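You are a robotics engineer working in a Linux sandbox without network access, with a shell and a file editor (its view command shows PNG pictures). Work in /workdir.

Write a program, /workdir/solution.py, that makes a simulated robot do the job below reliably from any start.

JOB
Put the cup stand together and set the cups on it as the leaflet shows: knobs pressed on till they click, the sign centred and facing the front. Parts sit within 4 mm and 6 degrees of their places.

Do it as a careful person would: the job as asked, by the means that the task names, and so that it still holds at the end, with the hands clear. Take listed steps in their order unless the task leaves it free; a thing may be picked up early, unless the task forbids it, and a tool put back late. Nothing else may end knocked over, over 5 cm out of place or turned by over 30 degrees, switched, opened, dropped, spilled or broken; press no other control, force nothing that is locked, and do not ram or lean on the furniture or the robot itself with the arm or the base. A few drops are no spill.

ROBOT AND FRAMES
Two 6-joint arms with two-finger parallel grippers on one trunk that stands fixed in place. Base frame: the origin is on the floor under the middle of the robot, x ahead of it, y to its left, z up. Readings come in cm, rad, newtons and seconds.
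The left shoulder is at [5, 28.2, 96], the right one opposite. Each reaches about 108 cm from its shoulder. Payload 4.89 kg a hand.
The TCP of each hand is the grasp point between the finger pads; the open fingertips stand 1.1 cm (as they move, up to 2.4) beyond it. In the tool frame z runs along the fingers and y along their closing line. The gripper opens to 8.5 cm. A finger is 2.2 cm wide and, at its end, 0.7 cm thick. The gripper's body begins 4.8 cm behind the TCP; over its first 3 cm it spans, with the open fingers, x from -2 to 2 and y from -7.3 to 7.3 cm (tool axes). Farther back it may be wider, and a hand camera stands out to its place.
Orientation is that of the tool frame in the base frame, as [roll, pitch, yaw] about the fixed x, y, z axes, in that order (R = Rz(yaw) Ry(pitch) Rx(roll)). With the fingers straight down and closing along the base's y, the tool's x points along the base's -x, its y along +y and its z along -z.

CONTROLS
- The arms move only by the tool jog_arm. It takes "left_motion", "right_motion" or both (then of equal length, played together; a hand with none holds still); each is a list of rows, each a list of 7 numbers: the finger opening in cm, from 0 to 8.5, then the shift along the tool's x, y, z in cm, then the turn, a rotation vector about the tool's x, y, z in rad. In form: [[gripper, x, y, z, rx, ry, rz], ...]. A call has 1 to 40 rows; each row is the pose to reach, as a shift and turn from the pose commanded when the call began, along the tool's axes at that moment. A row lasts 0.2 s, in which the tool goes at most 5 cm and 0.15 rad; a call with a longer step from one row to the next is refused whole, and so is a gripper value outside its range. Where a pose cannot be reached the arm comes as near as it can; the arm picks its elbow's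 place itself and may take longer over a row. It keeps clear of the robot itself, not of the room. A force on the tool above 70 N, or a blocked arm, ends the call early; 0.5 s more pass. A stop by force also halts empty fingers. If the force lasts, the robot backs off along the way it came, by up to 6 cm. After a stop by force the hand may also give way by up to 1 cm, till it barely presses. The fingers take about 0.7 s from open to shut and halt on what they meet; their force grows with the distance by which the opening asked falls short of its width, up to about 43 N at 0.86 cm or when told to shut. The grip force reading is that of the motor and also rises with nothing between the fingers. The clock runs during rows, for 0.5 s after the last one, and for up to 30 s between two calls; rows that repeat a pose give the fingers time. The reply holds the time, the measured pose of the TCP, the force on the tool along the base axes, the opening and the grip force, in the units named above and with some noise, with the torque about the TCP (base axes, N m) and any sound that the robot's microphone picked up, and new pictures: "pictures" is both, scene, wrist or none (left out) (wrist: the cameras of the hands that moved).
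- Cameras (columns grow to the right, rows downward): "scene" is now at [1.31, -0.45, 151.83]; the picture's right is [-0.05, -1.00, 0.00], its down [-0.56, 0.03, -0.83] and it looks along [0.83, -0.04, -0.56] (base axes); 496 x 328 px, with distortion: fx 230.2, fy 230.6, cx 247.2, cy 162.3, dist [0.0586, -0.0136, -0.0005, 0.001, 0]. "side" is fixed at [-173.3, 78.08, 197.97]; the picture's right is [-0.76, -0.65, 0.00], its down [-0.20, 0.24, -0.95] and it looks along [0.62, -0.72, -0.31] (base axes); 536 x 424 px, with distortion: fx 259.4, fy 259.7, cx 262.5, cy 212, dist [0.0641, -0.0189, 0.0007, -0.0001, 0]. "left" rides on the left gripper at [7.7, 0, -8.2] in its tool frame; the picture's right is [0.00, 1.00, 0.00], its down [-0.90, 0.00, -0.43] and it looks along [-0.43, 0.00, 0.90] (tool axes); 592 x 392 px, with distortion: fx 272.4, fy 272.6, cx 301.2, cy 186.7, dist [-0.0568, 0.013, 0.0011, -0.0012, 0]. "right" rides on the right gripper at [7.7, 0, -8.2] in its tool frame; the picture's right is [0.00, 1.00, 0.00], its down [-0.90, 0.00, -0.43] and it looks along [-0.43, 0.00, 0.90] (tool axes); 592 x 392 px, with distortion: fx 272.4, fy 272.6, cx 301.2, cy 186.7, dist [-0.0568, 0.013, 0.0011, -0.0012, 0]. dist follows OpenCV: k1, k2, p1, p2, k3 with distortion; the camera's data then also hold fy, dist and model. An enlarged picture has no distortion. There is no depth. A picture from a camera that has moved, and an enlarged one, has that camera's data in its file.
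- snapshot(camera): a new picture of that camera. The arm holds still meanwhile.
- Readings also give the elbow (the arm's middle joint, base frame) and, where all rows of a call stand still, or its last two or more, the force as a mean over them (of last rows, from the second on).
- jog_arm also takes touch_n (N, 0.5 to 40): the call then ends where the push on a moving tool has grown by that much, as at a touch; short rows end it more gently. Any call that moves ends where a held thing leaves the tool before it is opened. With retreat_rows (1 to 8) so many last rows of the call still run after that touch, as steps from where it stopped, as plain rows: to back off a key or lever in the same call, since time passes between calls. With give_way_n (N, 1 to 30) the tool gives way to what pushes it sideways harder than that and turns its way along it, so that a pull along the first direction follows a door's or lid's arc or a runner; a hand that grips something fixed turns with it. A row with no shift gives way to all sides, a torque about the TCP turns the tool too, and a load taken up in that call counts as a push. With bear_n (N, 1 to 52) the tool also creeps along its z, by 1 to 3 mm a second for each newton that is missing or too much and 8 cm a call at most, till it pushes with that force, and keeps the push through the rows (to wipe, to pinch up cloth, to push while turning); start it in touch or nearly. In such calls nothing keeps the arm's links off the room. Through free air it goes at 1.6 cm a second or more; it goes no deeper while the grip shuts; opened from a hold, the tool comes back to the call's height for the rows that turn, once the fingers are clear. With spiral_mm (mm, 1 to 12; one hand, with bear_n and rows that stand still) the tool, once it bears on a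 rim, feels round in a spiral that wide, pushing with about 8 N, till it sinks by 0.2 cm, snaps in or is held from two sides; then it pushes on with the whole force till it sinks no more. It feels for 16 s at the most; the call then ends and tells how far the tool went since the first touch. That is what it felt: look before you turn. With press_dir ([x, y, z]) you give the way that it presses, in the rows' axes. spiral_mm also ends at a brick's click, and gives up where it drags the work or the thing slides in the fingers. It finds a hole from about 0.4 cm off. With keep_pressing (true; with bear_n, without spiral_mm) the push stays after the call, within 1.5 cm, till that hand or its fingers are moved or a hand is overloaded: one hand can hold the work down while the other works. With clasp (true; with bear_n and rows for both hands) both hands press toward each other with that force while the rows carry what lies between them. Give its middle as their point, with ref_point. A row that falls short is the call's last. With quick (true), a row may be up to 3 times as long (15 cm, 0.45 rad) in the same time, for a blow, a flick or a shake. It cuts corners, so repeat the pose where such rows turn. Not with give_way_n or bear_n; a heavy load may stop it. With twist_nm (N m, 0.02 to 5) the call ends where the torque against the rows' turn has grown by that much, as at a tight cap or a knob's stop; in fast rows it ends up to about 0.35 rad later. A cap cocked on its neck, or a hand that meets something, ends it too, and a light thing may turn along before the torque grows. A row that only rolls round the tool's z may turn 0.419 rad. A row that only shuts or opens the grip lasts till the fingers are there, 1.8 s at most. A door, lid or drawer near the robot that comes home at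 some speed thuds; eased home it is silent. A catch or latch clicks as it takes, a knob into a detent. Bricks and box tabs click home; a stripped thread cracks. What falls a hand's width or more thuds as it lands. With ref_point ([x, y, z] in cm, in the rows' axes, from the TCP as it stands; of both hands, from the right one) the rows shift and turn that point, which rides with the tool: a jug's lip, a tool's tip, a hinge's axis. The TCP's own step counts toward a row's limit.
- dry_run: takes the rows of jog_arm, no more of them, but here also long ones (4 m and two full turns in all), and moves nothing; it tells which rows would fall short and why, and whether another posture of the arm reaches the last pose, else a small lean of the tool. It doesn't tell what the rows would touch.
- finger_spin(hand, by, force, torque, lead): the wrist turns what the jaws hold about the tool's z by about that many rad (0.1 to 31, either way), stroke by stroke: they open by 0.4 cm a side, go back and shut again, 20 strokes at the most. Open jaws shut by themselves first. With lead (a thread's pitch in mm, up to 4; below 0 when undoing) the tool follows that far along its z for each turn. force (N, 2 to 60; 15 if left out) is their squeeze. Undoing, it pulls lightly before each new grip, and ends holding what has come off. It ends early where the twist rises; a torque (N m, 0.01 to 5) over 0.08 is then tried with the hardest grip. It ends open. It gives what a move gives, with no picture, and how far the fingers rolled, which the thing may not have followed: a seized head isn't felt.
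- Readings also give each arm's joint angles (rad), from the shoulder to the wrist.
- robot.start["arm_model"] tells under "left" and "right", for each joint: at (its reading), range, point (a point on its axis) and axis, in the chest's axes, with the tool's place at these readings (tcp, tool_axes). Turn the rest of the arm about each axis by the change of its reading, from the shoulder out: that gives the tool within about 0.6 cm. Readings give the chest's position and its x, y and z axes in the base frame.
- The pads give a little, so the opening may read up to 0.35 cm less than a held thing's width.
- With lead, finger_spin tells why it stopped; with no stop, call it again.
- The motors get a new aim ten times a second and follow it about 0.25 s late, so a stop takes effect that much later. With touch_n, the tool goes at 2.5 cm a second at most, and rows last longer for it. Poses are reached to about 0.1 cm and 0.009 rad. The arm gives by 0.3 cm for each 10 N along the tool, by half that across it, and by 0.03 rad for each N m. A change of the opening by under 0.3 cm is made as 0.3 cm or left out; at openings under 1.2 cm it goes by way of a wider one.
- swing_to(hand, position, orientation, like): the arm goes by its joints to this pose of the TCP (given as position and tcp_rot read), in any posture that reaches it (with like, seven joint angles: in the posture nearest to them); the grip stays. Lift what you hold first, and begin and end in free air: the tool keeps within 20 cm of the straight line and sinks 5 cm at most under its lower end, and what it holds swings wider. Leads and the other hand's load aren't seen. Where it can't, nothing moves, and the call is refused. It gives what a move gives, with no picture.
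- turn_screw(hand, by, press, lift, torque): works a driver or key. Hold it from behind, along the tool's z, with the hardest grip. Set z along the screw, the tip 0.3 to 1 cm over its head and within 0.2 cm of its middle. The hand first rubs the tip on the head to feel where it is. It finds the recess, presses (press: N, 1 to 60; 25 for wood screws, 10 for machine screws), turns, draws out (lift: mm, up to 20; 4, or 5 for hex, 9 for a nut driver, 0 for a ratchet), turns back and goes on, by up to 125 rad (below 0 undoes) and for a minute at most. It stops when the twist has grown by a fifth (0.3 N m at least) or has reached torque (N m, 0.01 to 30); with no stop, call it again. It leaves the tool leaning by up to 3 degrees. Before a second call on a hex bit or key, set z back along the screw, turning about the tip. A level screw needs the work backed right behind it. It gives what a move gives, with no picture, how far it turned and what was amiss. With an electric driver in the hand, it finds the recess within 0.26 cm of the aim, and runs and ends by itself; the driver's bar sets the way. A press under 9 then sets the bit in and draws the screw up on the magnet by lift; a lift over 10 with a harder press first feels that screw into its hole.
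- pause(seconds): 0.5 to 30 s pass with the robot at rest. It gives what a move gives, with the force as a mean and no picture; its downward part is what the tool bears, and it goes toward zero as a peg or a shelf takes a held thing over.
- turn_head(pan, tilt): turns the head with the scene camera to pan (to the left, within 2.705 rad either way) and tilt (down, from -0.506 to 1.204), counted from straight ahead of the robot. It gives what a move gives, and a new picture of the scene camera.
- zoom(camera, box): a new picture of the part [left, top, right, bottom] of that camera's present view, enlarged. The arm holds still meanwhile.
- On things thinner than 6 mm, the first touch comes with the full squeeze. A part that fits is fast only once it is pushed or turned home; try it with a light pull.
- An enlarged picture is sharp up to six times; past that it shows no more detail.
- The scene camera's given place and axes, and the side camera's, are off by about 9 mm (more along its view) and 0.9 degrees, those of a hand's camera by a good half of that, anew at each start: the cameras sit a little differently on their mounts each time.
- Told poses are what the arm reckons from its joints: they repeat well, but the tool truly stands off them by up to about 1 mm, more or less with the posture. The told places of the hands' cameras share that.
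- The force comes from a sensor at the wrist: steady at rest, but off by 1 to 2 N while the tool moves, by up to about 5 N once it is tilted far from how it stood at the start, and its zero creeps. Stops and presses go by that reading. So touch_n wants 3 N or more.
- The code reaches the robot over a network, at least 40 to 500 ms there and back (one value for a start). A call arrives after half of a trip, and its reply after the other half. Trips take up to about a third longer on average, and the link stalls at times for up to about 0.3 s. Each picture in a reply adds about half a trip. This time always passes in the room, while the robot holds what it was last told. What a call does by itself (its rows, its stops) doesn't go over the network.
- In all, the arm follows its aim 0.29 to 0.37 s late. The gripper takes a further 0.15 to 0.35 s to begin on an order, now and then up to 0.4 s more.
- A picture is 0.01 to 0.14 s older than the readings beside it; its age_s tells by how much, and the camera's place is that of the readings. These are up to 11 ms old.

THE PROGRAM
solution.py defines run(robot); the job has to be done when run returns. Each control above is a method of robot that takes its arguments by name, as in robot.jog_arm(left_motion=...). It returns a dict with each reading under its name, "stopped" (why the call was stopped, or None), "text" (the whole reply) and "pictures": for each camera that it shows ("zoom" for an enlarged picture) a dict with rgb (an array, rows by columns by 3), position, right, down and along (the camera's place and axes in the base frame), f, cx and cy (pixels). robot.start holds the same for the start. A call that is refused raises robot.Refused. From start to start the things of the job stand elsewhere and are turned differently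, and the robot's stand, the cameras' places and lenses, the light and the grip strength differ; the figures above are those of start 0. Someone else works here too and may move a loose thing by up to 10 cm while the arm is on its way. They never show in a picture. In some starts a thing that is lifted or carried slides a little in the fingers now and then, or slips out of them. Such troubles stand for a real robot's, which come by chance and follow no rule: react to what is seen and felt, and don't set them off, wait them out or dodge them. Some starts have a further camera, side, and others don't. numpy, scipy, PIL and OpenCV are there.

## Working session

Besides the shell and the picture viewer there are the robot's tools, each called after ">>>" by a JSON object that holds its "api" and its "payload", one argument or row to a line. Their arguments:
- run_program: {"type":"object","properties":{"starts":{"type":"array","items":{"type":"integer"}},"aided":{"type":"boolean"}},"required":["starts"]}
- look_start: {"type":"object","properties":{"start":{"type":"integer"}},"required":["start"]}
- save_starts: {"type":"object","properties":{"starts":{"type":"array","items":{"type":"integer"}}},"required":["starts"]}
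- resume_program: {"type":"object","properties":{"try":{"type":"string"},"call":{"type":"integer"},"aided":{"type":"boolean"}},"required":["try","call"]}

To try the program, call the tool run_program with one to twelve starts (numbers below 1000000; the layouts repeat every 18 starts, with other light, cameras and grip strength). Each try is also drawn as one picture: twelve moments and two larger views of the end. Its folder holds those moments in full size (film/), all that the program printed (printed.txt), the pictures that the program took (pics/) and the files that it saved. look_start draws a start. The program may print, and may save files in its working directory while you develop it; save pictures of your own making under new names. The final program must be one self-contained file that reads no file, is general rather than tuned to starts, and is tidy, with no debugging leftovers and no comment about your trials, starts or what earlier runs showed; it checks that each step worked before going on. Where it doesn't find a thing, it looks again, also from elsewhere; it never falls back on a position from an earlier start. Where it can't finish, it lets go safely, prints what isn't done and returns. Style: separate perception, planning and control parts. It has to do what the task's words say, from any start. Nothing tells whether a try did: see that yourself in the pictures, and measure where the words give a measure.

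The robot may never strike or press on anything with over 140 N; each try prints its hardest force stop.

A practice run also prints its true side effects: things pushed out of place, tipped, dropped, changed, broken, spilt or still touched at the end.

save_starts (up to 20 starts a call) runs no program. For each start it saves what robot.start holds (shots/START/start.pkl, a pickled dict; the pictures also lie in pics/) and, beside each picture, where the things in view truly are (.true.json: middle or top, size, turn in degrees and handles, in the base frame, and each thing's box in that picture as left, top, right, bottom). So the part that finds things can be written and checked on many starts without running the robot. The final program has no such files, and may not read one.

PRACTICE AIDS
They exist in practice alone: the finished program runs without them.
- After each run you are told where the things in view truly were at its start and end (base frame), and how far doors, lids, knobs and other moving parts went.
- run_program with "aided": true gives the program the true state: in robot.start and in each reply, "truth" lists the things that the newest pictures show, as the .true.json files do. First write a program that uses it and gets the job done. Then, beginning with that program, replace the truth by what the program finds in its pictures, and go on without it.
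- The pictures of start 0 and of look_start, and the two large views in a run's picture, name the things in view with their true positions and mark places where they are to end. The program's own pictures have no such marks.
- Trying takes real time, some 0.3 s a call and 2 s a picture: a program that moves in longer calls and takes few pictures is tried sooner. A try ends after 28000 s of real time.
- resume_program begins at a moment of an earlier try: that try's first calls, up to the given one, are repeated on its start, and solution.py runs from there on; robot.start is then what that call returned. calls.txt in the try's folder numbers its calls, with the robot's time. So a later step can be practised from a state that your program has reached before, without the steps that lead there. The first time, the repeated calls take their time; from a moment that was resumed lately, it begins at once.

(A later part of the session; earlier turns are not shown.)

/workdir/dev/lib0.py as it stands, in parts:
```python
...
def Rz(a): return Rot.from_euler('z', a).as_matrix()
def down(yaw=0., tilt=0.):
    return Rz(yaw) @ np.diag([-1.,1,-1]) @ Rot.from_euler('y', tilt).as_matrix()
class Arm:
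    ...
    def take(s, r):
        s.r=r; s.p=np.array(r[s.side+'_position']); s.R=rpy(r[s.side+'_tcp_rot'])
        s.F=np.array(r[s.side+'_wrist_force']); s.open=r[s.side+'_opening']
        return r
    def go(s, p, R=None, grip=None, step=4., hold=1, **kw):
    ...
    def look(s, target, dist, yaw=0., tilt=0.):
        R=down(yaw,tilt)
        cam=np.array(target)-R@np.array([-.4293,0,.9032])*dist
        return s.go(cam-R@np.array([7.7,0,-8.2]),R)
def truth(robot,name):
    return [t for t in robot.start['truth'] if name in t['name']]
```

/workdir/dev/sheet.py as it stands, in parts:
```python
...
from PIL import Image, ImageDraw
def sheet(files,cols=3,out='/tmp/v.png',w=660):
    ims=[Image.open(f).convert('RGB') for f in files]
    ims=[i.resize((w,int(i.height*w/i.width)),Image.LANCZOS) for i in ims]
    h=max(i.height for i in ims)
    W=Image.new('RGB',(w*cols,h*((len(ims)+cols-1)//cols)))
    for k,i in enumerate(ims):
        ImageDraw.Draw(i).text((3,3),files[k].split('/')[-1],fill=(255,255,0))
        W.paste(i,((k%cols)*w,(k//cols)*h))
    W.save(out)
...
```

```bash
cd /workdir; cat > dev/util.py <<'EOF'
import numpy as np, json, cv2, glob, pickle, math
from PIL import Image
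def load(path):
    d=json.load(open(path[:-4]+'.json')); d['rgb']=np.array(Image.open(path).convert('RGB')); return d
def proj(d,P):
    P=np.asarray(P,float); A=np.array([d['right'],d['down'],d['along']])
    q=(P-np.array(d['position']))@A.T
    x=q[...,0]/q[...,2]; y=q[...,1]/q[...,2]
    if 'dist' in d:
        k1,k2,p1,p2,k3=d['dist']; r2=x*x+y*y; s=1+k1*r2+k2*r2*r2
        x,y=x*s+2*p1*x*y+p2*(r2+2*x*x), y*s+p1*(r2+2*y*y)+2*p2*x*y
    return np.stack([d['f']*x+d['cx'],d.get('fy',d['f'])*y+d['cy']],-1)
def ortho(d,c,yaw,z,half,res=40):
    u=np.arange(-half[0]*res,half[0]*res)/res; v=-np.arange(-half[1]*res,half[1]*res)/res
    U,V=np.meshgrid(u,v); cs,sn=math.cos(yaw),math.sin(yaw)
    P=np.stack([c[0]+cs*U-sn*V,c[1]+sn*U+cs*V,np.full_like(U,z)],-1)
    m=proj(d,P).astype(np.float32)
    return cv2.remap(d['rgb'],m[...,0],m[...,1],cv2.INTER_CUBIC)
def grid(im,half,res):
    im=im.copy()
    for x in range(-int(half[0]),int(half[0])+1):
        X=int((x+half[0])*res); cv2.line(im,(X,0),(X,8),(255,255,0),1); cv2.putText(im,str(x),(X-6,20),0,.35,(255,255,0))
    for y in range(-int(half[1]),int(half[1])+1):
        Y=int((half[1]-y)*res); cv2.line(im,(0,Y),(8,Y),(255,255,0),1); cv2.putText(im,str(y),(10,Y+4),0,.35,(255,255,0))
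    return im
EOF
python3 - <<'EOF'
import sys; sys.path.insert(0,'dev')
from util import *
d=load('runs/003_start0/pics/006_zoom.png')
im=ortho(d,[84.8,-2.9],math.radians(-96),75,(15,13),40)
g=im.astype(float).sum(2)
def edges(prof,off,sgn):
    dd=np.gradient(cv2.GaussianBlur(prof[None],(0,0),1.5)[0])
    return [(round(sgn*(i/40-off),2),round(dd[i],1)) for i in range(1,len(dd)-1) if abs(dd[i])>2.5 and abs(dd[i])>=abs(dd[i-1]) and abs(dd[i])>abs(dd[i+1])]
for y in (-8,0,6,9.7): print('y',y,edges(g[int((13-y)*40)-8:int((13-y)*40)+8].mean(0),15,1))
for x in (-10,0,10): print('x',x,edges(g[:,int((15+x)*40)-8:int((15+x)*40)+8].mean(1),13,-1))
d=load('runs/003_start0/pics/032_zoom.png')
im2=ortho(d,[77.2,17.2],math.radians(-1),74.2,(15,4),40)
g=im2.astype(float).sum(2)
print('shelf')
for y in (-.2,0,.2,0.4): print('y',y,edges(g[int((4-y)*40)-2:int((4-y)*40)+2].mean(0),15,1))
for x in (-7,0,7): print('x',x,edges(g[:,int((15+x)*40)-8:int((15+x)*40)+8].mean(1),4,-1))
Image.fromarray(np.vstack([grid(im,(15,13),40),grid(im2,(15,4),40)])).save('/tmp/v.png')
EOF
```

```text
y -8 [(-13.45, np.float64(-20.6)), (-10.82, np.float64(-22.7)), (-10.53, np.float64(12.9)), (-10.25, np.float64(2.7)), (-9.2, np.float64(12.4)), (8.8, np.float64(-12.5)), (10.23, np.float64(-8.7)), (10.43, np.float64(22.0)), (13.07, np.float64(11.8)), (13.43, np.float64(3.4))]
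y 0 [(-13.55, np.float64(-16.2)), (-10.9, np.float64(-21.4)), (-10.6, np.float64(12.4)), (-9.28, np.float64(8.9)), (8.73, np.float64(-11.6)), (10.12, np.float64(-9.0)), (10.35, np.float64(19.7)), (13.27, np.float64(3.2))]
y 6 [(-14.35, np.float64(35.6)), (-14.12, np.float64(-3.8)), (-13.6, np.float64(-19.6)), (-10.97, np.float64(-18.5)), (-10.68, np.float64(8.0)), (-9.35, np.float64(7.4)), (8.65, np.float64(-13.7)), (10.07, np.float64(-6.2)), (10.27, np.float64(16.8)), (12.93, np.float64(5.3)), (14.25, np.float64(-3.8)), (14.6, np.float64(-4.9))]
y 9.7 [(-14.88, np.float64(23.8)), (-13.62, np.float64(-14.8)), (-11.0, np.float64(-10.4)), (-9.43, np.float64(10.3)), (8.62, np.float64(-16.9)), (10.23, np.float64(16.5)), (10.52, np.float64(-4.5)), (12.4, np.float64(4.0)), (12.9, np.float64(29.3)), (14.52, np.float64(-28.8))]
x -10 [(12.35, np.float64(94.4)), (12.2, np.float64(-20.5)), (12.1, np.float64(-22.3)), (11.05, np.float64(-3.9)), (9.8, np.float64(-13.0)), (8.57, np.float64(-2.5)), (8.2, np.float64(17.7)), (6.85, np.float64(-13.0)), (6.33, np.float64(3.8)), (-1.68, np.float64(2.6)), (-5.23, np.float64(-2.7)), (-10.23, np.float64(-2.9)), (-10.52, np.float64(-9.1)), (-10.88, np.float64(33.8)), (-12.02, np.float64(-5.2)), (-12.2, np.float64(12.4)), (-12.38, np.float64(3.9)), (-12.62, np.float64(2.6))]
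x 0 [(11.12, np.float64(-6.4)), (5.53, np.float64(2.5)), (1.53, np.float64(2.8)), (-1.3, np.float64(-3.0)), (-2.75, np.float64(2.8)), (-11.95, np.float64(-6.1)), (-12.1, np.float64(11.2)), (-12.48, np.float64(3.3))]
x 10 [(11.25, np.float64(-7.0)), (10.0, np.float64(-10.9)), (8.45, np.float64(14.3)), (7.1, np.float64(-10.1)), (-10.2, np.float64(-5.6)), (-10.65, np.float64(29.0)), (-11.8, np.float64(-3.6)), (-11.98, np.float64(9.2)), (-12.68, np.float64(2.6)), (-12.82, np.float64(4.9)), (-12.93, np.float64(-38.8))]
shelf
y -0.2 [(-14.28, np.float64(3.4)), (-14.15, np.float64(-2.5)), (-13.93, np.float64(-2.7)), (-13.57, np.float64(-4.5)), (-13.38, np.float64(-3.8)), (-13.1, np.float64(25.9)), (-12.82, np.float64(2.8)), (-11.93, np.float64(-2.5)), (-11.75, np.float64(3.2)), (-11.5, np.float64(-3.0)), (-11.38, np.float64(2.6)), (-10.32, np.float64(-33.3)), (-9.82, np.float64(33.2)), (-9.32, np.float64(-3.3)), (-8.05, np.float64(-2.9)), (-7.33, np.float64(-3.0)), (-5.9, np.float64(-2.7)), (-5.57, np.float64(-45.9)), (-5.25, np.float64(28.7)), (-4.88, np.float64(4.0)), (-3.45, np.float64(-4.8)), (-2.7, np.float64(-5.6)), (-2.55, np.float64(-2.7)), (-2.35, np.float64(13.3)), (-2.07, np.float64(-2.6)), (0.18, np.float64(-2.8)), (1.2, np.float64(-2.9)), (2.55, np.float64(-46.8)), (2.8, np.float64(18.7)), (3.25, np.float64(2.9)), (3.4, np.float64(2.8)), (3.85, np.float64(2.6)), (4.62, np.float64(-2.6)), (5.2, np.float64(-4.9)), (5.32, np.float64(-4.1)), (5.5, np.float64(-7.2)), (5.77, np.float64(19.2)), (6.7, np.float64(-3.6)), (7.82, np.float64(4.8)), (10.0, np.float64(-26.7)), (10.5, np.float64(25.3)), (13.32, np.float64(-45.5)), (13.65, np.float64(10.5)), (13.9, np.float64(5.0)), (14.1, np.float64(3.6)), (14.4, np.float64(2.8))]
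y 0 [(-14.85, np.float64(-2.7)), (-14.25, np.float64(3.5)), (-13.82, np.float64(-3.8)), (-13.5, np.float64(-3.5)), (-13.32, np.float64(-2.6)), (-13.1, np.float64(27.2)), (-10.95, np.float64(-3.2)), (-10.45, np.float64(-52.8)), (-10.1, np.float64(-10.1)), (-9.68, np.float64(57.0)), (-8.47, np.float64(2.9)), (-8.32, np.float64(-2.7)), (-6.82, np.float64(-2.8)), (-5.9, np.float64(-3.9)), (-5.6, np.float64(-48.4)), (-5.25, np.float64(32.5)), (-4.68, np.float64(2.7)), (-3.1, np.float64(-3.3)), (-2.95, np.float64(-2.9)), (-2.7, np.float64(-3.8)), (-2.57, np.float64(-5.7)), (-2.32, np.float64(14.0)), (-0.5, np.float64(2.9)), (2.5, np.float64(-42.0)), (2.77, np.float64(19.1)), (3.07, np.float64(6.0)), (3.43, np.float64(3.1)), (3.6, np.float64(-2.6)), (5.25, np.float64(-2.5)), (5.48, np.float64(-7.0)), (5.77, np.float64(13.6)), (6.07, np.float64(3.0)), (9.88, np.float64(-49.6)), (10.3, np.float64(15.0)), (10.65, np.float64(35.4)), (12.05, np.float64(-2.7)), (12.18, np.float64(2.9)), (12.5, np.float64(-3.7)), (12.9, np.float64(-2.6)), (13.32, np.float64(-48.0)), (13.62, np.float64(10.6)), (13.82, np.float64(4.4)), (14.07, np.float64(6.4)), (14.55, np.float64(2.8))]
y 0.2 [(-13.88, np.float64(-2.6)), (-13.47, np.float64(-2.9)), (-13.28, np.float64(-3.7)), (-13.1, np.float64(28.2)), (-10.5, np.float64(-56.8)), (-10.12, np.float64(-10.1)), (-9.62, np.float64(60.2)), (-5.6, np.float64(-43.7)), (-5.25, np.float64(31.1)), (-4.97, np.float64(4.9)), (-4.53, np.float64(3.0)), (-3.72, np.float64(-3.2)), (-3.5, np.float64(-2.7)), (-3.03, np.float64(-3.3)), (-2.8, np.float64(-3.5)), (-2.55, np.float64(-5.9)), (-2.3, np.float64(19.2)), (-1.95, np.float64(-3.4)), (-1.85, np.float64(2.6)), (0.97, np.float64(-4.1)), (2.5, np.float64(-45.8)), (2.75, np.float64(20.6)), (3.32, np.float64(3.3)), (3.8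, np.float64(-3.2)), (4.3, np.float64(-2.5)), (4.6, np.float64(-2.9)), (5.18, np.float64(-3.3)), (5.38, np.float64(-5.4)), (5.52, np.float64(-4.0)), (5.82, np.float64(13.9)), (6.15, np.float64(-2.6)), (8.02, np.float64(3.0)), (8.7, np.float64(2.8)), (8.9, np.float64(-2.7)), (9.82, np.float64(-52.8)), (10.3, np.float64(23.1)), (10.7, np.float64(36.6)), (10.9, np.float64(-3.7)), (12.18, np.float64(2.6)), (13.32, np.float64(-48.2)), (13.65, np.float64(9.8)), (13.93, np.float64(4.5)), (14.05, np.float64(5.5)), (14.62, np.float64(2.7))]
y 0.4 [(-13.82, np.float64(-3.5)), (-13.55, np.float64(-2.6)), (-13.4, np.float64(-4.6)), (-13.1, np.float64(26.6)), (-11.82, np.float64(4.6)), (-11.7, np.float64(-3.4)), (-10.43, np.float64(-49.9)), (-10.05, np.float64(-9.2)), (-9.7, np.float64(53.9)), (-8.72, np.float64(-3.0)), (-8.22, np.float64(2.6)), (-5.97, np.float64(-2.7)), (-5.6, np.float64(-45.8)), (-5.25, np.float64(29.7)), (-4.97, np.float64(6.7)), (-4.78, np.float64(4.3)), (-3.32, np.float64(-2.7)), (-3.07, np.float64(-3.4)), (-2.95, np.float64(-3.0)), (-2.78, np.float64(-3.9)), (-2.53, np.float64(-5.5)), (-2.32, np.float64(21.2)), (-1.88, np.float64(2.8)), (-0.12, np.float64(-2.6)), (0.25, np.float64(-2.5)), (1.65, np.float64(-3.2)), (1.9, np.float64(3.1)), (2.52, np.float64(-41.8)), (2.75, np.float64(19.2)), (3.35, np.float64(4.6)), (4.5, np.float64(-2.9)), (4.77, np.float64(-2.7)), (5.2, np.float64(-4.8)), (5.35, np.float64(-4.4)), (5.65, np.float64(-3.7)), (5.8, np.float64(14.3)), (7.57, np.float64(2.7)), (9.88, np.float64(-44.4)), (10.23, np.float64(22.4)), (10.65, np.float64(32.1)), (11.88, np.float64(2.6)), (13.12, np.float64(2.8)), (13.32, np.float64(-49.8)), (13.6, np.float64(11.6)), (13.9, np.float64(4.8)), (13.98, np.float64(5.2)), (14.1, np.float64(5.4)), (14.62, np.float64(3.1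))]
x -7 [(3.4, np.float64(-15.9)), (3.05, np.float64(45.5)), (2.38, np.float64(3.9)), (1.5, np.float64(-4.9)), (1.33, np.float64(6.3)), (1.15, np.float64(2.8)), (-0.22, np.float64(-2.5)), (-0.55, np.float64(-4.6)), (-2.0, np.float64(-4.6)), (-2.28, np.float64(2.6)), (-2.67, np.float64(-25.6)), (-3.12, np.float64(3.1)), (-3.53, np.float64(3.3)), (-3.7, np.float64(3.6))]
x 0 [(3.7, np.float64(-3.7)), (3.38, np.float64(-12.1)), (3.08, np.float64(35.6)), (2.73, np.float64(2.8)), (1.55, np.float64(3.3)), (1.2, np.float64(4.2)), (0.92, np.float64(-3.2)), (0.58, np.float64(2.5)), (0.1, np.float64(-3.0)), (-0.12, np.float64(5.3)), (-0.3, np.float64(-4.1)), (-0.5, np.float64(4.3)), (-0.75, np.float64(-3.0)), (-1.7, np.float64(-2.6)), (-2.15, np.float64(3.3)), (-2.67, np.float64(-33.7)), (-3.08, np.float64(2.5))]
x 7 [(3.75, np.float64(-3.8)), (3.4, np.float64(-16.0)), (3.08, np.float64(40.6)), (2.1, np.float64(-3.6)), (1.88, np.float64(3.8)), (1.25, np.float64(-3.3)), (0.55, np.float64(-3.5)), (-0.47, np.float64(5.5)), (-0.7, np.float64(-4.4)), (-0.83, np.float64(-4.7)), (-1.42, np.float64(4.6)), (-1.9, np.float64(2.5)), (-2.15, np.float64(-5.1)), (-2.67, np.float64(-27.3)), (-2.85, np.float64(2.6)), (-3.42, np.float64(2.7))]
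```

View /tmp/v.png

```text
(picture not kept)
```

```bash
cd /workdir; cat dev/lib0.py > solution.py; cat >> solution.py <<'EOF'
def run(robot):
    L=Arm(robot,'left'); A=Arm(robot,'right')
    b=truth(robot,'base')[0]; c=np.array(b['centre']); Rb=Rz(math.radians(b['yaw']))
    L.go(L.p+[0,8,5])
    A.go(A.p+[0,0,5])
    yaw=math.radians(b['yaw']+90)
    p=c+Rb@[12.15,-5,0]
    A.go([p[0]-5,p[1],100],down(yaw),grip=3.5)
    A.go([p[0],p[1],82])
    A.go([p[0],p[1],78.6],pictures='wrist'); print(A.p)
    A.go([p[0],p[1],74],step=1,touch_n=6); print(A.p)
    A.go(A.p+[0,0,0.15])
    A.go(A.p,grip=0,hold=3,pictures='wrist'); print(A.p,A.F,A.open)
    for k in range(3):
        r=A.go(A.p+[-2.5,0,0],step=0.5); print(A.p,A.F,r['right_wrist_torque'],A.open)
    A.go(A.p,grip=3.5,hold=3)
    A.go(A.p+[0,0,15],pictures='both')
EOF
```

```text
(no output)
```

>>> {"api": "run_program", "payload": {
  "starts": [14],
  "aided": true
}}

```text
start 14: the program ran to its end; ended at 27 s after 13 calls; force stops 0; side effects: none; picture: runs/005_start14/film.png
truly, at the start (base frame, cm): cup stand base middle [94.7, 2.1, 74.0], turned -86.0 degrees; stepped side middle [93.8, -17.2, 80.6], turned -93.0 degrees; sign post middle [80.8, -16.6, 83.0], turned -93.0 degrees; stepped side middle [93.5, -22.8, 80.6], turned -93.0 degrees; sign post middle [80.5, -22.2, 83.0], turned -93.0 degrees; stand shelf middle [83.1, 21.9, 73.6], turned -3.0 degrees; green sipping cup middle [77.1, -29.8, 74.6], turned 177.0 degrees; green sipping cup middle [86.5, -39.2, 74.6], turned 163.0 degrees; stand shelf middle [85.2, 31.6, 73.6], turned 1.0 degrees; white sipping cup middle [88.6, -31.4, 74.6], turned 179.0 degrees; white sipping cup middle [97.1, -40.4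, 74.6], turned -166.0 degrees; stand shelf middle [92.5, 42.3, 73.6], turned -13.0 degrees; red sipping cup middle [97.5, -30.6, 74.6], turned -171.0 degrees; red sipping cup middle [77.6, -39.5, 74.6], turned 161.0 degrees; cup sign middle [70.6, -30.9, 76.3], turned -88.0 degrees; black knob middle [79.1, 6.0, 74.0], turned -90.0 degrees
truly, at the end (base frame, cm): cup stand base middle [87.6, 2.1, 74.0], turned -87.0 degrees; stepped side middle [93.8, -17.2, 80.6], turned -93.0 degrees; sign post middle [80.8, -16.6, 83.0], turned -93.0 degrees; stepped side middle [93.5, -22.8, 80.6], turned -93.0 degrees; sign post middle [80.5, -22.2, 83.0], turned -93.0 degrees; stand shelf middle [83.1, 21.9, 73.6], turned -3.0 degrees; green sipping cup middle [77.1, -29.8, 74.6], turned 177.0 degrees; green sipping cup middle [86.5, -39.2, 74.6], turned 163.0 degrees; stand shelf middle [85.2, 31.6, 73.6], turned 1.0 degrees; white sipping cup middle [88.6, -31.4, 74.6], turned 179.0 degrees; white sipping cup middle [97.1, -40.4, 74.6], turned -166.0 degrees; stand shelf middle [92.5, 42.3, 73.6], turned -13.0 degrees; red sipping cup middle [97.5, -30.6, 74.6], turned -171.0 degrees; red sipping cup middle [77.6, -39.5, 74.6], turned 161.0 degrees; cup sign middle [70.6, -30.9, 76.3], turned -88.0 degrees; black knob middle [74.7, 5.8, 74.0], turned -102.0 degrees
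[ 90.57 -10.39  78.64]
[ 90.58 -10.47  76.46]
[ 90.53 -10.38  76.58] [-0.1 -0.5  0.4] 2.62
[ 88.11 -10.37  76.59] [ 2.3 -0.6  0.1] [0.0, 0.04, -0.35] 2.7
[ 85.62 -10.38  76.57] [0.6 0.1 0. ] [-0.07, -0.1, -0.38] 2.7
[ 83.1  -10.43  76.62] [ 1.4  0.1 -0.1] [-0.1, 0.0, -0.39] 2.7
```

```bash
cd /workdir; python3 - <<'EOF'
import sys; sys.path.insert(0,'dev')
from util import *
from scipy.spatial.transform import Rotation as Rot
np.set_printoptions(precision=3,suppress=True,linewidth=200)
tiles=[]
for s in range(18):
    st=pickle.load(open(f'shots/{s}/start.pkl','rb'))
    out=[]
    for side in ('left','right'):
        d=st['pictures'][side]; R=Rot.from_euler('xyz',st[side+'_tcp_rot']).as_matrix()
        out.append((R.T@(np.array(d['position'])-st[side+'_position']), R.T@np.array(d['along']), d['f'], d['rgb'].shape[:2]))
    if s<18: print(s,*out[0],*out[1][:3])
    if s==0: print([k for k in d], [type(d[k]).__name__ for k in d])
    a=ortho(st['pictures']['left'],[84,22],-math.pi/2,73,(35,32),5)
    b=ortho(st['pictures']['right'],[84,-38],-math.pi/2,73,(25,32),5)
    t=np.hstack([a,b]).copy()
    for x in (60,70,80,90,100,110): cv2.putText(t,str(x),(0,int((116-x)*5)+4),0,.35,(255,255,0)); cv2.line(t,(20,int((116-x)*5)),(30,int((116-x)*5)),(255,255,0))
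    cv2.putText(t,str(s),(280,20),0,.7,(255,255,0))
    tiles.append(t)
W=np.vstack([np.hstack(tiles[i*3:i*3+3]) for i in range(6)])
Image.fromarray(W).save('/tmp/v.png')
EOF
```

```text
0 [ 7.61   0.048 -8.15 ] [-0.429  0.001  0.903] 272.4 (392, 592) [ 7.69  -0.018 -8.21 ] [-0.429  0.001  0.903] 272.4
['position', 'right', 'down', 'along', 'f', 'cx', 'cy', 'fy', 'dist', 'model', 'age_s', 'rgb'] ['ndarray', 'ndarray', 'ndarray', 'ndarray', 'float', 'float', 'float', 'float', 'ndarray', 'str', 'float', 'ndarray']
1 [ 7.646 -0.047 -8.105] [-0.431  0.     0.902] 272.4 (392, 592) [ 7.69   0.024 -8.17 ] [-0.43  -0.     0.903] 272.4
2 [ 7.726 -0.052 -8.115] [-0.43  -0.     0.903] 272.4 (392, 592) [ 7.654 -0.001 -8.165] [-0.429 -0.     0.903] 272.4
3 [ 7.73  -0.076 -8.1  ] [-0.43   0.001  0.903] 272.4 (392, 592) [ 7.65   0.033 -8.15 ] [-0.43  -0.001  0.903] 272.4
4 [ 7.75  -0.017 -8.11 ] [-0.428  0.002  0.904] 272.4 (392, 592) [ 7.62  -0.009 -8.16 ] [-0.429  0.001  0.903] 272.4
5 [ 7.71  0.07 -8.1 ] [-0.431 -0.001  0.902] 272.4 (392, 592) [ 7.69  -0.012 -8.16 ] [-0.431 -0.001  0.902] 272.4
6 [ 7.73  -0.081 -8.11 ] [-0.429 -0.     0.903] 272.4 (392, 592) [ 7.66  -0.008 -8.14 ] [-0.429  0.002  0.903] 272.4
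7 [ 7.684  0.071 -8.085] [-0.43  -0.002  0.903] 272.4 (392, 592) [ 7.72  -0.016 -8.16 ] [-0.43   0.001  0.903] 272.4
8 [ 7.75  -0.037 -8.06 ] [-0.43   0.002  0.903] 272.4 (392, 592) [ 7.64  -0.009 -8.16 ] [-0.43   0.001  0.903] 272.4
9 [ 7.66  -0.022 -8.06 ] [-0.431 -0.001  0.902] 272.4 (392, 592) [ 7.696  0.04  -8.185] [-0.432  0.     0.902] 272.4
10 [ 7.76  -0.037 -8.06 ] [-0.431  0.     0.902] 272.4 (392, 592) [ 7.594 -0.024 -8.155] [-0.43  -0.001  0.903] 272.4
11 [ 7.7  -0.09 -8.06] [-0.43  -0.     0.903] 272.4 (392, 592) [ 7.66   0.004 -8.17 ] [-0.43   0.     0.903] 272.4
12 [ 7.75  0.01 -8.12] [-0.43  -0.002  0.903] 272.4 (392, 592) [ 7.686 -0.014 -8.165] [-0.431 -0.001  0.902] 272.4
13 [ 7.64  0.06 -8.1 ] [-0.431  0.     0.902] 272.4 (392, 592) [ 7.72  -0.012 -8.14 ] [-0.431 -0.001  0.902] 272.4
14 [ 7.66  -0.057 -8.07 ] [-0.431 -0.     0.903] 272.4 (392, 592) [ 7.66   0.041 -8.16 ] [-0.43  -0.     0.903] 272.4
15 [ 7.69  -0.041 -8.1  ] [-0.43   0.     0.903] 272.4 (392, 592) [ 7.654  0.    -8.165] [-0.43   0.     0.903] 272.4
16 [ 7.776 -0.086 -8.084] [-0.43   0.     0.903] 272.4 (392, 592) [ 7.656 -0.024 -8.165] [-0.43  -0.001  0.903] 272.4
17 [ 7.67   0.075 -8.08 ] [-0.431  0.001  0.902] 272.4 (392, 592) [ 7.71  -0.027 -8.16 ] [-0.431 -0.     0.902] 272.4
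```

View /tmp/v.png

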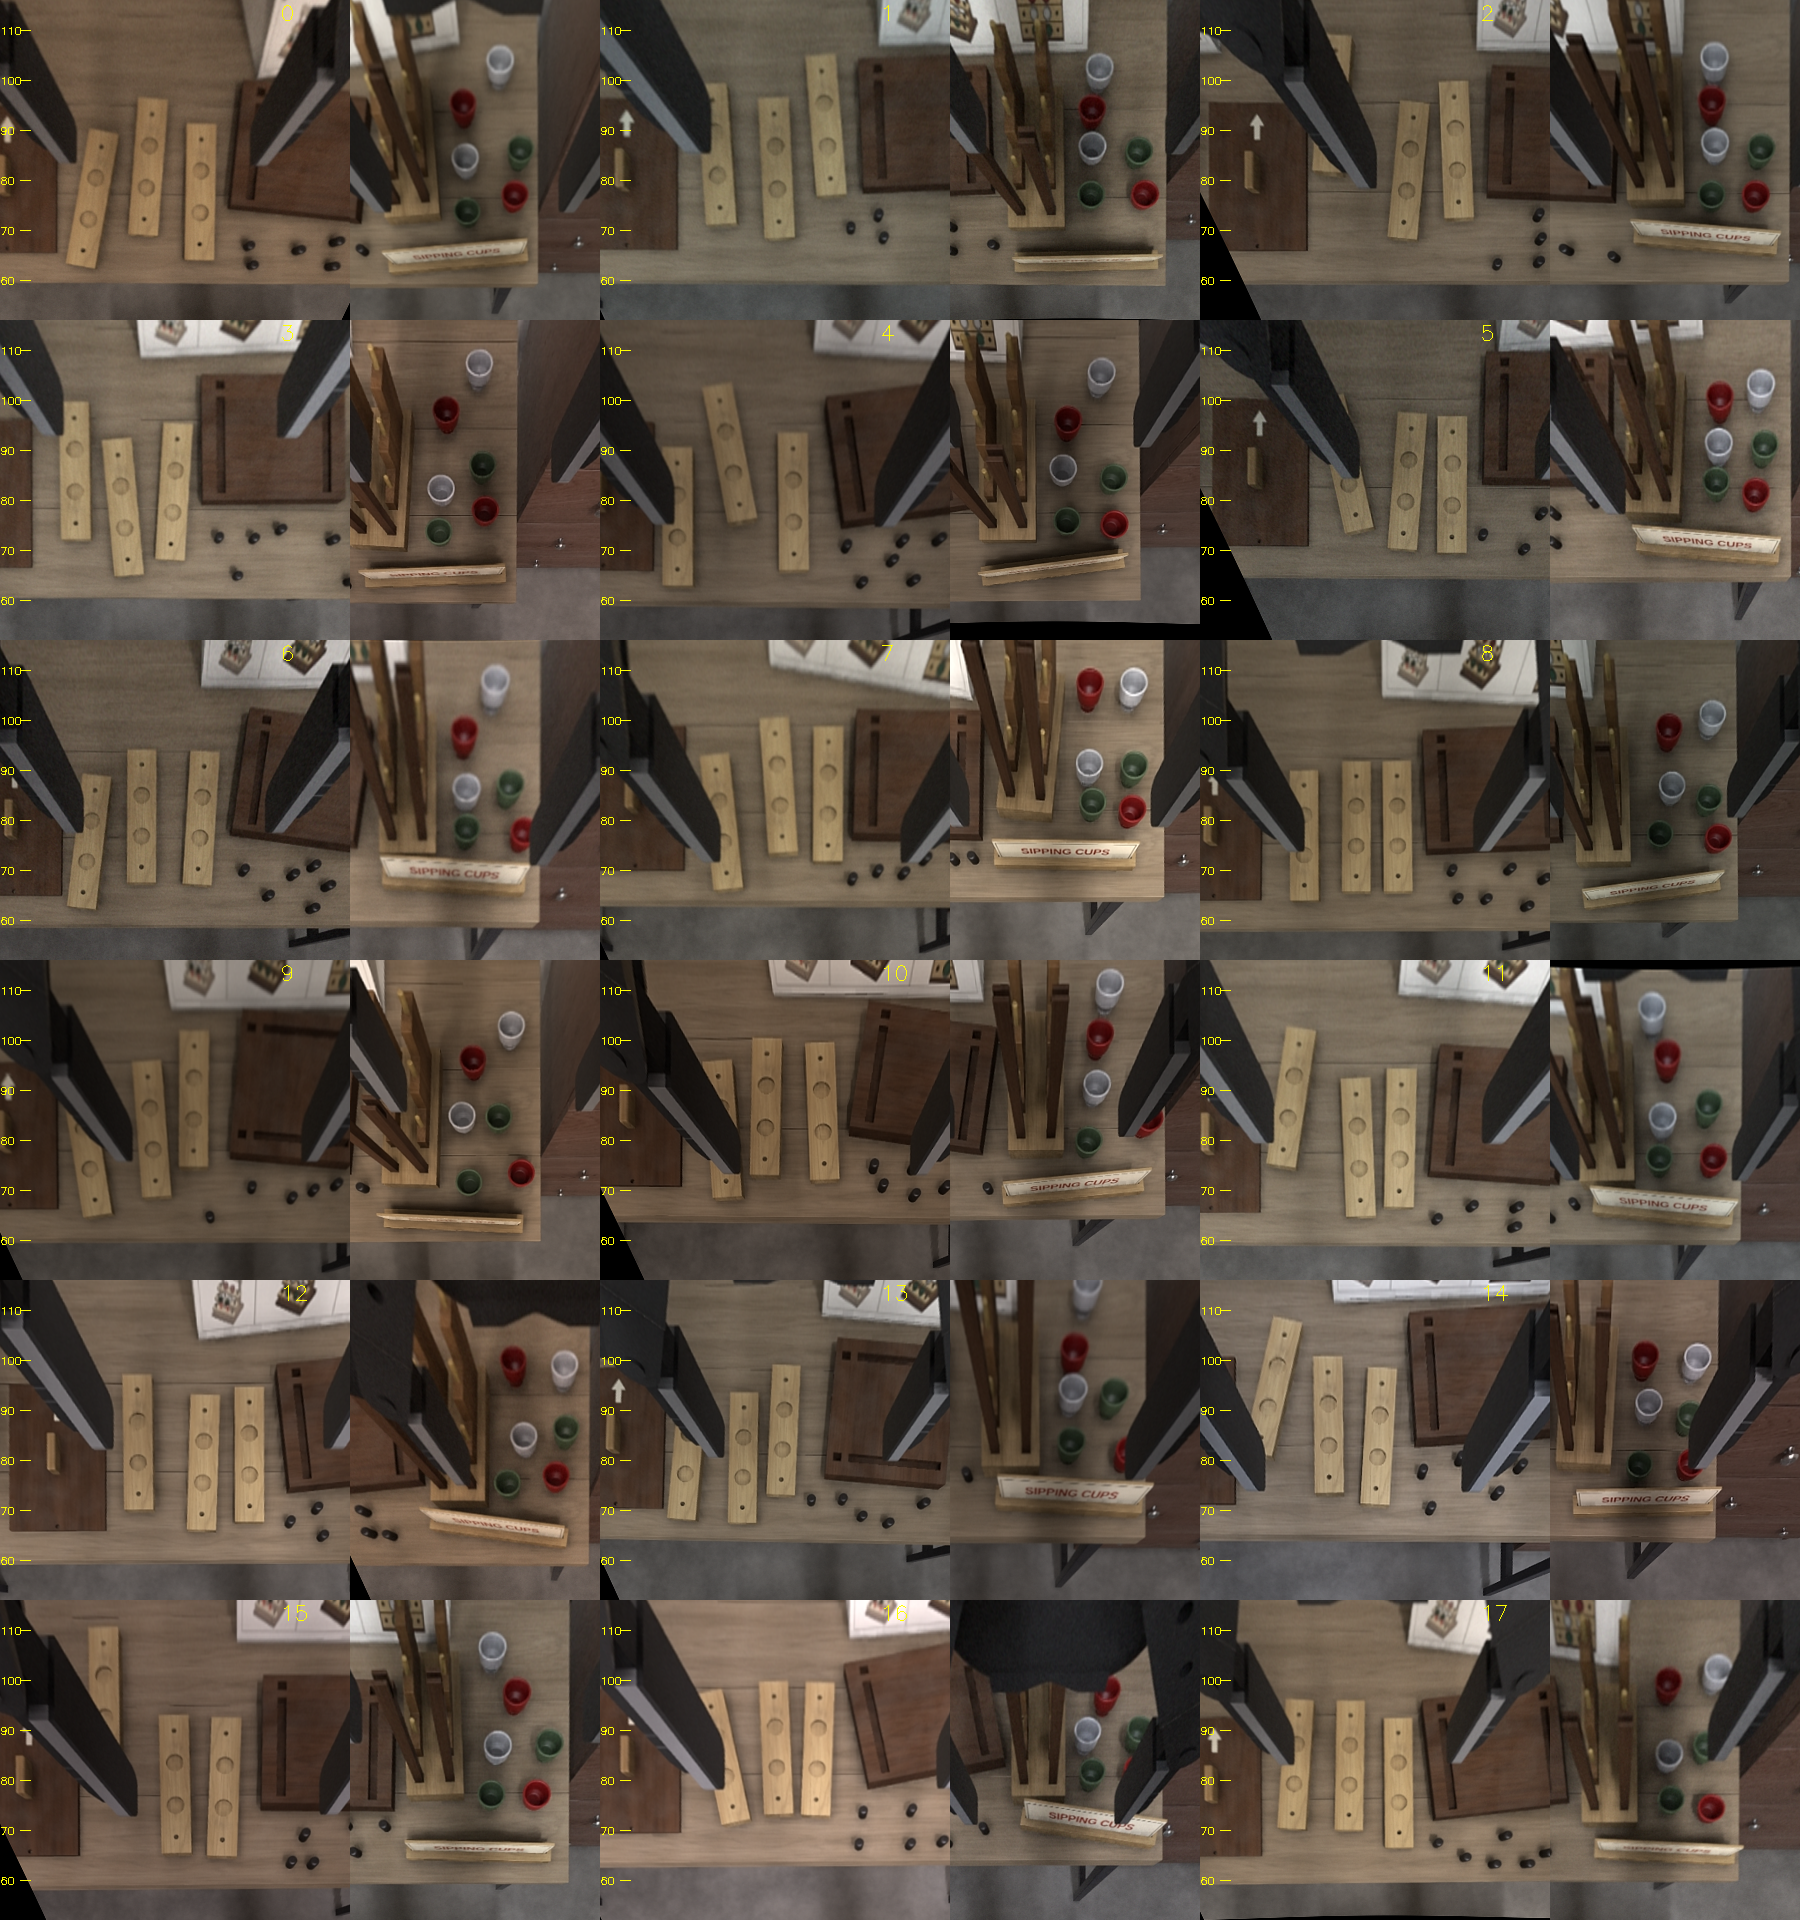

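```bash
cd /workdir; cat >> dev/lib0.py <<'EOF'
LOG=[]
def shot(a,tag,box=None):
    r=a.robot.zoom(camera=a.side,box=box) if box else a.robot.snapshot(camera=a.side)
    d=dict(r['pictures']['zoom' if box else a.side]); d.update(tag=tag,side=a.side,p=a.p.copy(),R=a.R.copy(),open=a.open,keys=[k for k in r],q=a.r[a.side+'_joint angles'])
    LOG.append(d); return d
def zoomto(a,tag,P,margin=8):
    Rc=a.R@np.array([[0,-.9032,-.4293],[1,0,0],[0,-.4293,.9032]]); pc=a.p+a.R@[7.7,0,-8.15]
    q=(np.array(P)-pc)@Rc; u=272.4*q[:,:2]/q[:,2:]+[301.2,186.7]
    lo=np.maximum(u.min(0)-margin,0); hi=np.minimum(u.max(0)+margin,[591,391])
    return shot(a,tag,[int(lo[0]),int(lo[1]),int(hi[0]),int(hi[1])])
def corners(t):
    s=np.array(t['size'])/2
    return np.array([[i,j,k] for i in(-1,1) for j in(-1,1) for k in(-1,1)])*s@Rz(math.radians(t['yaw'])).T+t['centre']
def save(): pickle.dump(LOG,open('log.pkl','wb'))
EOF
cat dev/lib0.py > solution.py; cat >> solution.py <<'EOF'
def run(robot):
    L=Arm(robot,'left'); A=Arm(robot,'right')
    b=truth(robot,'base')[0]; c=np.array(b['centre'])
    L.go([58,28,112]); A.go([58,-32,112])
    shot(L,'survey'); shot(A,'survey')
    for a,sg in ((L,1),(A,-1)):
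        for yaw,dist,tilt in ((0,34,-.1),(-1.3*sg,36,-.1),(0.9*sg,36,-.2),(-.5*sg,40,-.5),(-.5*sg,30,-.2)):
            a.look(c+[-2,0,0],dist,yaw,tilt); a.go(a.p,hold=1)
            zoomto(a,'base',corners(b))
        a.go([58,28*sg,112],down())
        for g in (8.5,5.6,1.6,0):
            a.go(a.p,grip=g,hold=4); shot(a,'fingers'); shot(a,'fingersz',[160,200,440,391])
        a.go(a.p,grip=8.5,hold=4)
    S=truth(robot,'stepped'); P=truth(robot,'post')
    cs=np.vstack([corners(t) for t in S]); cp=np.vstack([corners(t) for t in P]); m=cs.mean(0)
    for yaw,dist,tilt in ((0,34,-.1),(1.0,32,-.3),(1.6,32,-.5),(-.6,34,-.3)):
        A.look(m+[-2,0,0],dist,yaw,tilt); A.go(A.p,hold=1); zoomto(A,'sides',cs); zoomto(A,'posts',cp); zoomto(A,'posttop',cp[1::2])
    t=truth(robot,'sign')[-1]
    for yaw,dist,tilt in ((0,32,-.4),(1.57,34,0)):
        A.go(A.p*[1,1,0]+[0,0,106]); A.look(t['centre'],dist,yaw,tilt); A.go(A.p,hold=1); zoomto(A,'sign',corners(t),16)
    A.go([65,-15,108],down()); L.go([40,20,100],down(-1.57,-1.2))
    for g in (8.5,3.2,0):
        A.go(A.p,grip=g,hold=4); shot(L,'grip'); 
    A.go(A.p,down(1.57),grip=3.2,hold=4); shot(L,'grip')
    print(LOG[-1]['keys'])
    save()
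EOF
```

```text
(no output)
```

>>> {"api": "run_program", "payload": {
  "starts": [0],
  "aided": true
}}

```text
start 0: the program ran to its end; ended at 127 s after 100 calls; force stops 0; side effects: none; picture: runs/006_start0/film.png
truly, at the start (base frame, cm): cup stand base middle [84.8, -2.9, 74.0], turned -96.0 degrees; stepped side middle [87.8, -22.4, 80.6], turned -86.0 degrees; sign post middle [74.8, -23.3, 83.0], turned -86.0 degrees; stepped side middle [88.2, -28.0, 80.6], turned -86.0 degrees; sign post middle [75.3, -28.9, 83.0], turned -86.0 degrees; stand shelf middle [77.2, 17.2, 73.6], turned -1.0 degrees; green sipping cup middle [72.4, -36.8, 74.6], turned -6.0 degrees; green sipping cup middle [84.0, -46.9, 74.6], turned -179.0 degrees; stand shelf middle [81.9, 27.3, 73.6], turned -4.0 degrees; white sipping cup middle [82.4, -36.5, 74.6], turned -169.0 degrees; white sipping cup middle [100.6, -43.1, 74.6], turned -2.0 degrees; stand shelf middle [75.7, 37.9, 73.6], turned -10.0 degrees; red sipping cup middle [92.7, -36.1, 74.6], turned -179.0 degrees; red sipping cup middle [75.5, -45.8, 74.6], turned 163.0 degrees; cup sign middle [64.4, -35.0, 76.3], turned -85.0 degrees; black knob middle [63.3, 6.9, 74.0], turned -104.0 degrees
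truly, at the end (base frame, cm): cup stand base middle [84.8, -2.9, 74.0], turned -96.0 degrees; stepped side middle [87.8, -22.4, 80.6], turned -86.0 degrees; sign post middle [74.8, -23.3, 83.0], turned -86.0 degrees; stepped side middle [88.2, -28.0, 80.6], turned -86.0 degrees; sign post middle [75.3, -28.9, 83.0], turned -86.0 degrees; stand shelf middle [77.2, 17.2, 73.6], turned -1.0 degrees; green sipping cup middle [72.4, -36.8, 74.6], turned -6.0 degrees; green sipping cup middle [84.0, -46.9, 74.6], turned -179.0 degrees; stand shelf middle [81.9, 27.3, 73.6], turned -4.0 degrees; white sipping cup middle [82.4, -36.5, 74.6], turned -169.0 degrees; white sipping cup middle [100.6, -43.1, 74.6], turned -2.0 degrees; stand shelf middle [75.7, 37.9, 73.6], turned -10.0 degrees; red sipping cup middle [92.7, -36.1, 74.6], turned -179.0 degrees; red sipping cup middle [75.5, -45.8, 74.6], turned 163.0 degrees; cup sign middle [64.4, -35.0, 76.3], turned -85.0 degrees; black knob middle [63.3, 6.9, 74.0], turned -104.0 degrees
['stopped', 'text', 'taken', 'truth', 'pictures']
```

```bash
cd /workdir; python3 - <<'EOF'
import sys; sys.path.insert(0,'dev')
from util import *
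np.set_printoptions(precision=3,suppress=True,linewidth=200)
L=pickle.load(open(sorted(glob.glob('runs/*start0/log.pkl'))[-1],'rb'))
for i,d in enumerate(L):
    if d['tag'] in('survey','base','sides','sign','grip'): print(i,d['tag'],d['side'],d['p'],d['R'].T@(d['position']-d['p']),d['R'].T@d['along'],d['f'],d['rgb'].shape)
sel=[d for d in L if d['tag'] not in('base',)]
W=Image.new('RGB',(400*6,266*7))
for k,d in enumerate(sel):
    i=Image.fromarray(d['rgb']); i.thumbnail((400,266)); W.paste(i,(k%6*400,k//6*266))
W.resize((1980,1536)).save('/tmp/v.png')
EOF
```

```text
0 survey left [ 58.01  28.02 111.98] [ 7.64   0.038 -8.11 ] [-0.429  0.     0.903] 272.4 (392, 592, 3)
1 survey right [ 57.99 -32.02 111.99] [ 7.7    0.012 -8.17 ] [-0.429  0.001  0.903] 272.4 (392, 592, 3)
2 base left [73.62 -2.86 95.75] [ 7.67   0.011 -8.082] [-0.429  0.002  0.903] 522.1 (393, 592, 3)
3 base left [80.16  6.8  97.45] [ 7.68   0.06  -8.127] [-0.428 -0.001  0.904] 412.4 (393, 592, 3)
4 base left [ 75.08 -12.62  96.25] [ 7.618 -0.002 -8.088] [-0.431  0.001  0.902] 418.5 (393, 592, 3)
5 base left [63.77  7.45 93.97] [ 7.666  0.02  -8.089] [-0.43   0.002  0.903] 648.8 (393, 592, 3)
6 base left [75.05  1.4  91.44] [ 7.679  0.016 -8.1  ] [-0.43   0.002  0.903] 390.8 (393, 592, 3)
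15 base right [73.66 -2.93 95.74] [ 7.687  0.    -8.157] [-0.429  0.002  0.903] 524.6 (393, 592, 3)
16 base right [ 80.16 -12.61  97.36] [ 7.687  0.024 -8.147] [-0.431  0.001  0.902] 459.4 (393, 592, 3)
17 base right [75.08  6.84 96.36] [ 7.713 -0.006 -8.166] [-0.429  0.     0.903] 414.4 (393, 592, 3)
18 base right [ 63.8  -13.27  94.  ] [ 7.72   0.019 -8.15 ] [-0.431  0.002  0.903] 603.1 (393, 592, 3)
19 base right [75.02 -7.15 91.45] [ 7.711  0.007 -8.147] [-0.43   0.002  0.903] 356.6 (393, 592, 3)
28 sides right [ 76.92 -25.15 102.24] [ 7.713 -0.018 -8.167] [-0.429  0.002  0.903] 561.5 (393, 592, 3)
31 sides right [ 79.54 -35.19  98.63] [ 7.665  0.033 -8.158] [-0.431  0.001  0.902] 570.4 (393, 592, 3)
34 sides right [ 86.48 -40.4   95.86] [ 7.65   0.015 -8.132] [-0.431  0.001  0.903] 753.5 (393, 592, 3)
37 sides right [ 75.1  -17.71 100.07] [ 7.684 -0.042 -8.176] [-0.429  0.001  0.903] 568.2 (393, 592, 3)
40 sign right [ 50.73 -34.95  92.95] [ 7.687  0.012 -8.189] [-0.429  0.001  0.903] 614.0 (393, 592, 3)
41 sign right [ 64.54 -41.91  98.91] [ 7.676  0.061 -8.155] [-0.431 -0.     0.902] 456.1 (393, 592, 3)
42 grip left [40.01 20.02 99.99] [ 7.724  0.06  -8.194] [-0.429 -0.     0.903] 272.4 (392, 592, 3)
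43 grip left [40.01 20.02 99.99] [ 7.734  0.06  -8.19 ] [-0.429 -0.001  0.903] 272.4 (392, 592, 3)
44 grip left [40.01 20.02 99.99] [ 7.734  0.07  -8.19 ] [-0.429 -0.001  0.903] 272.4 (392, 592, 3)
45 grip left [40.01 20.02 99.99] [ 7.734  0.06  -8.19 ] [-0.429 -0.001  0.903] 272.4 (392, 592, 3)
```

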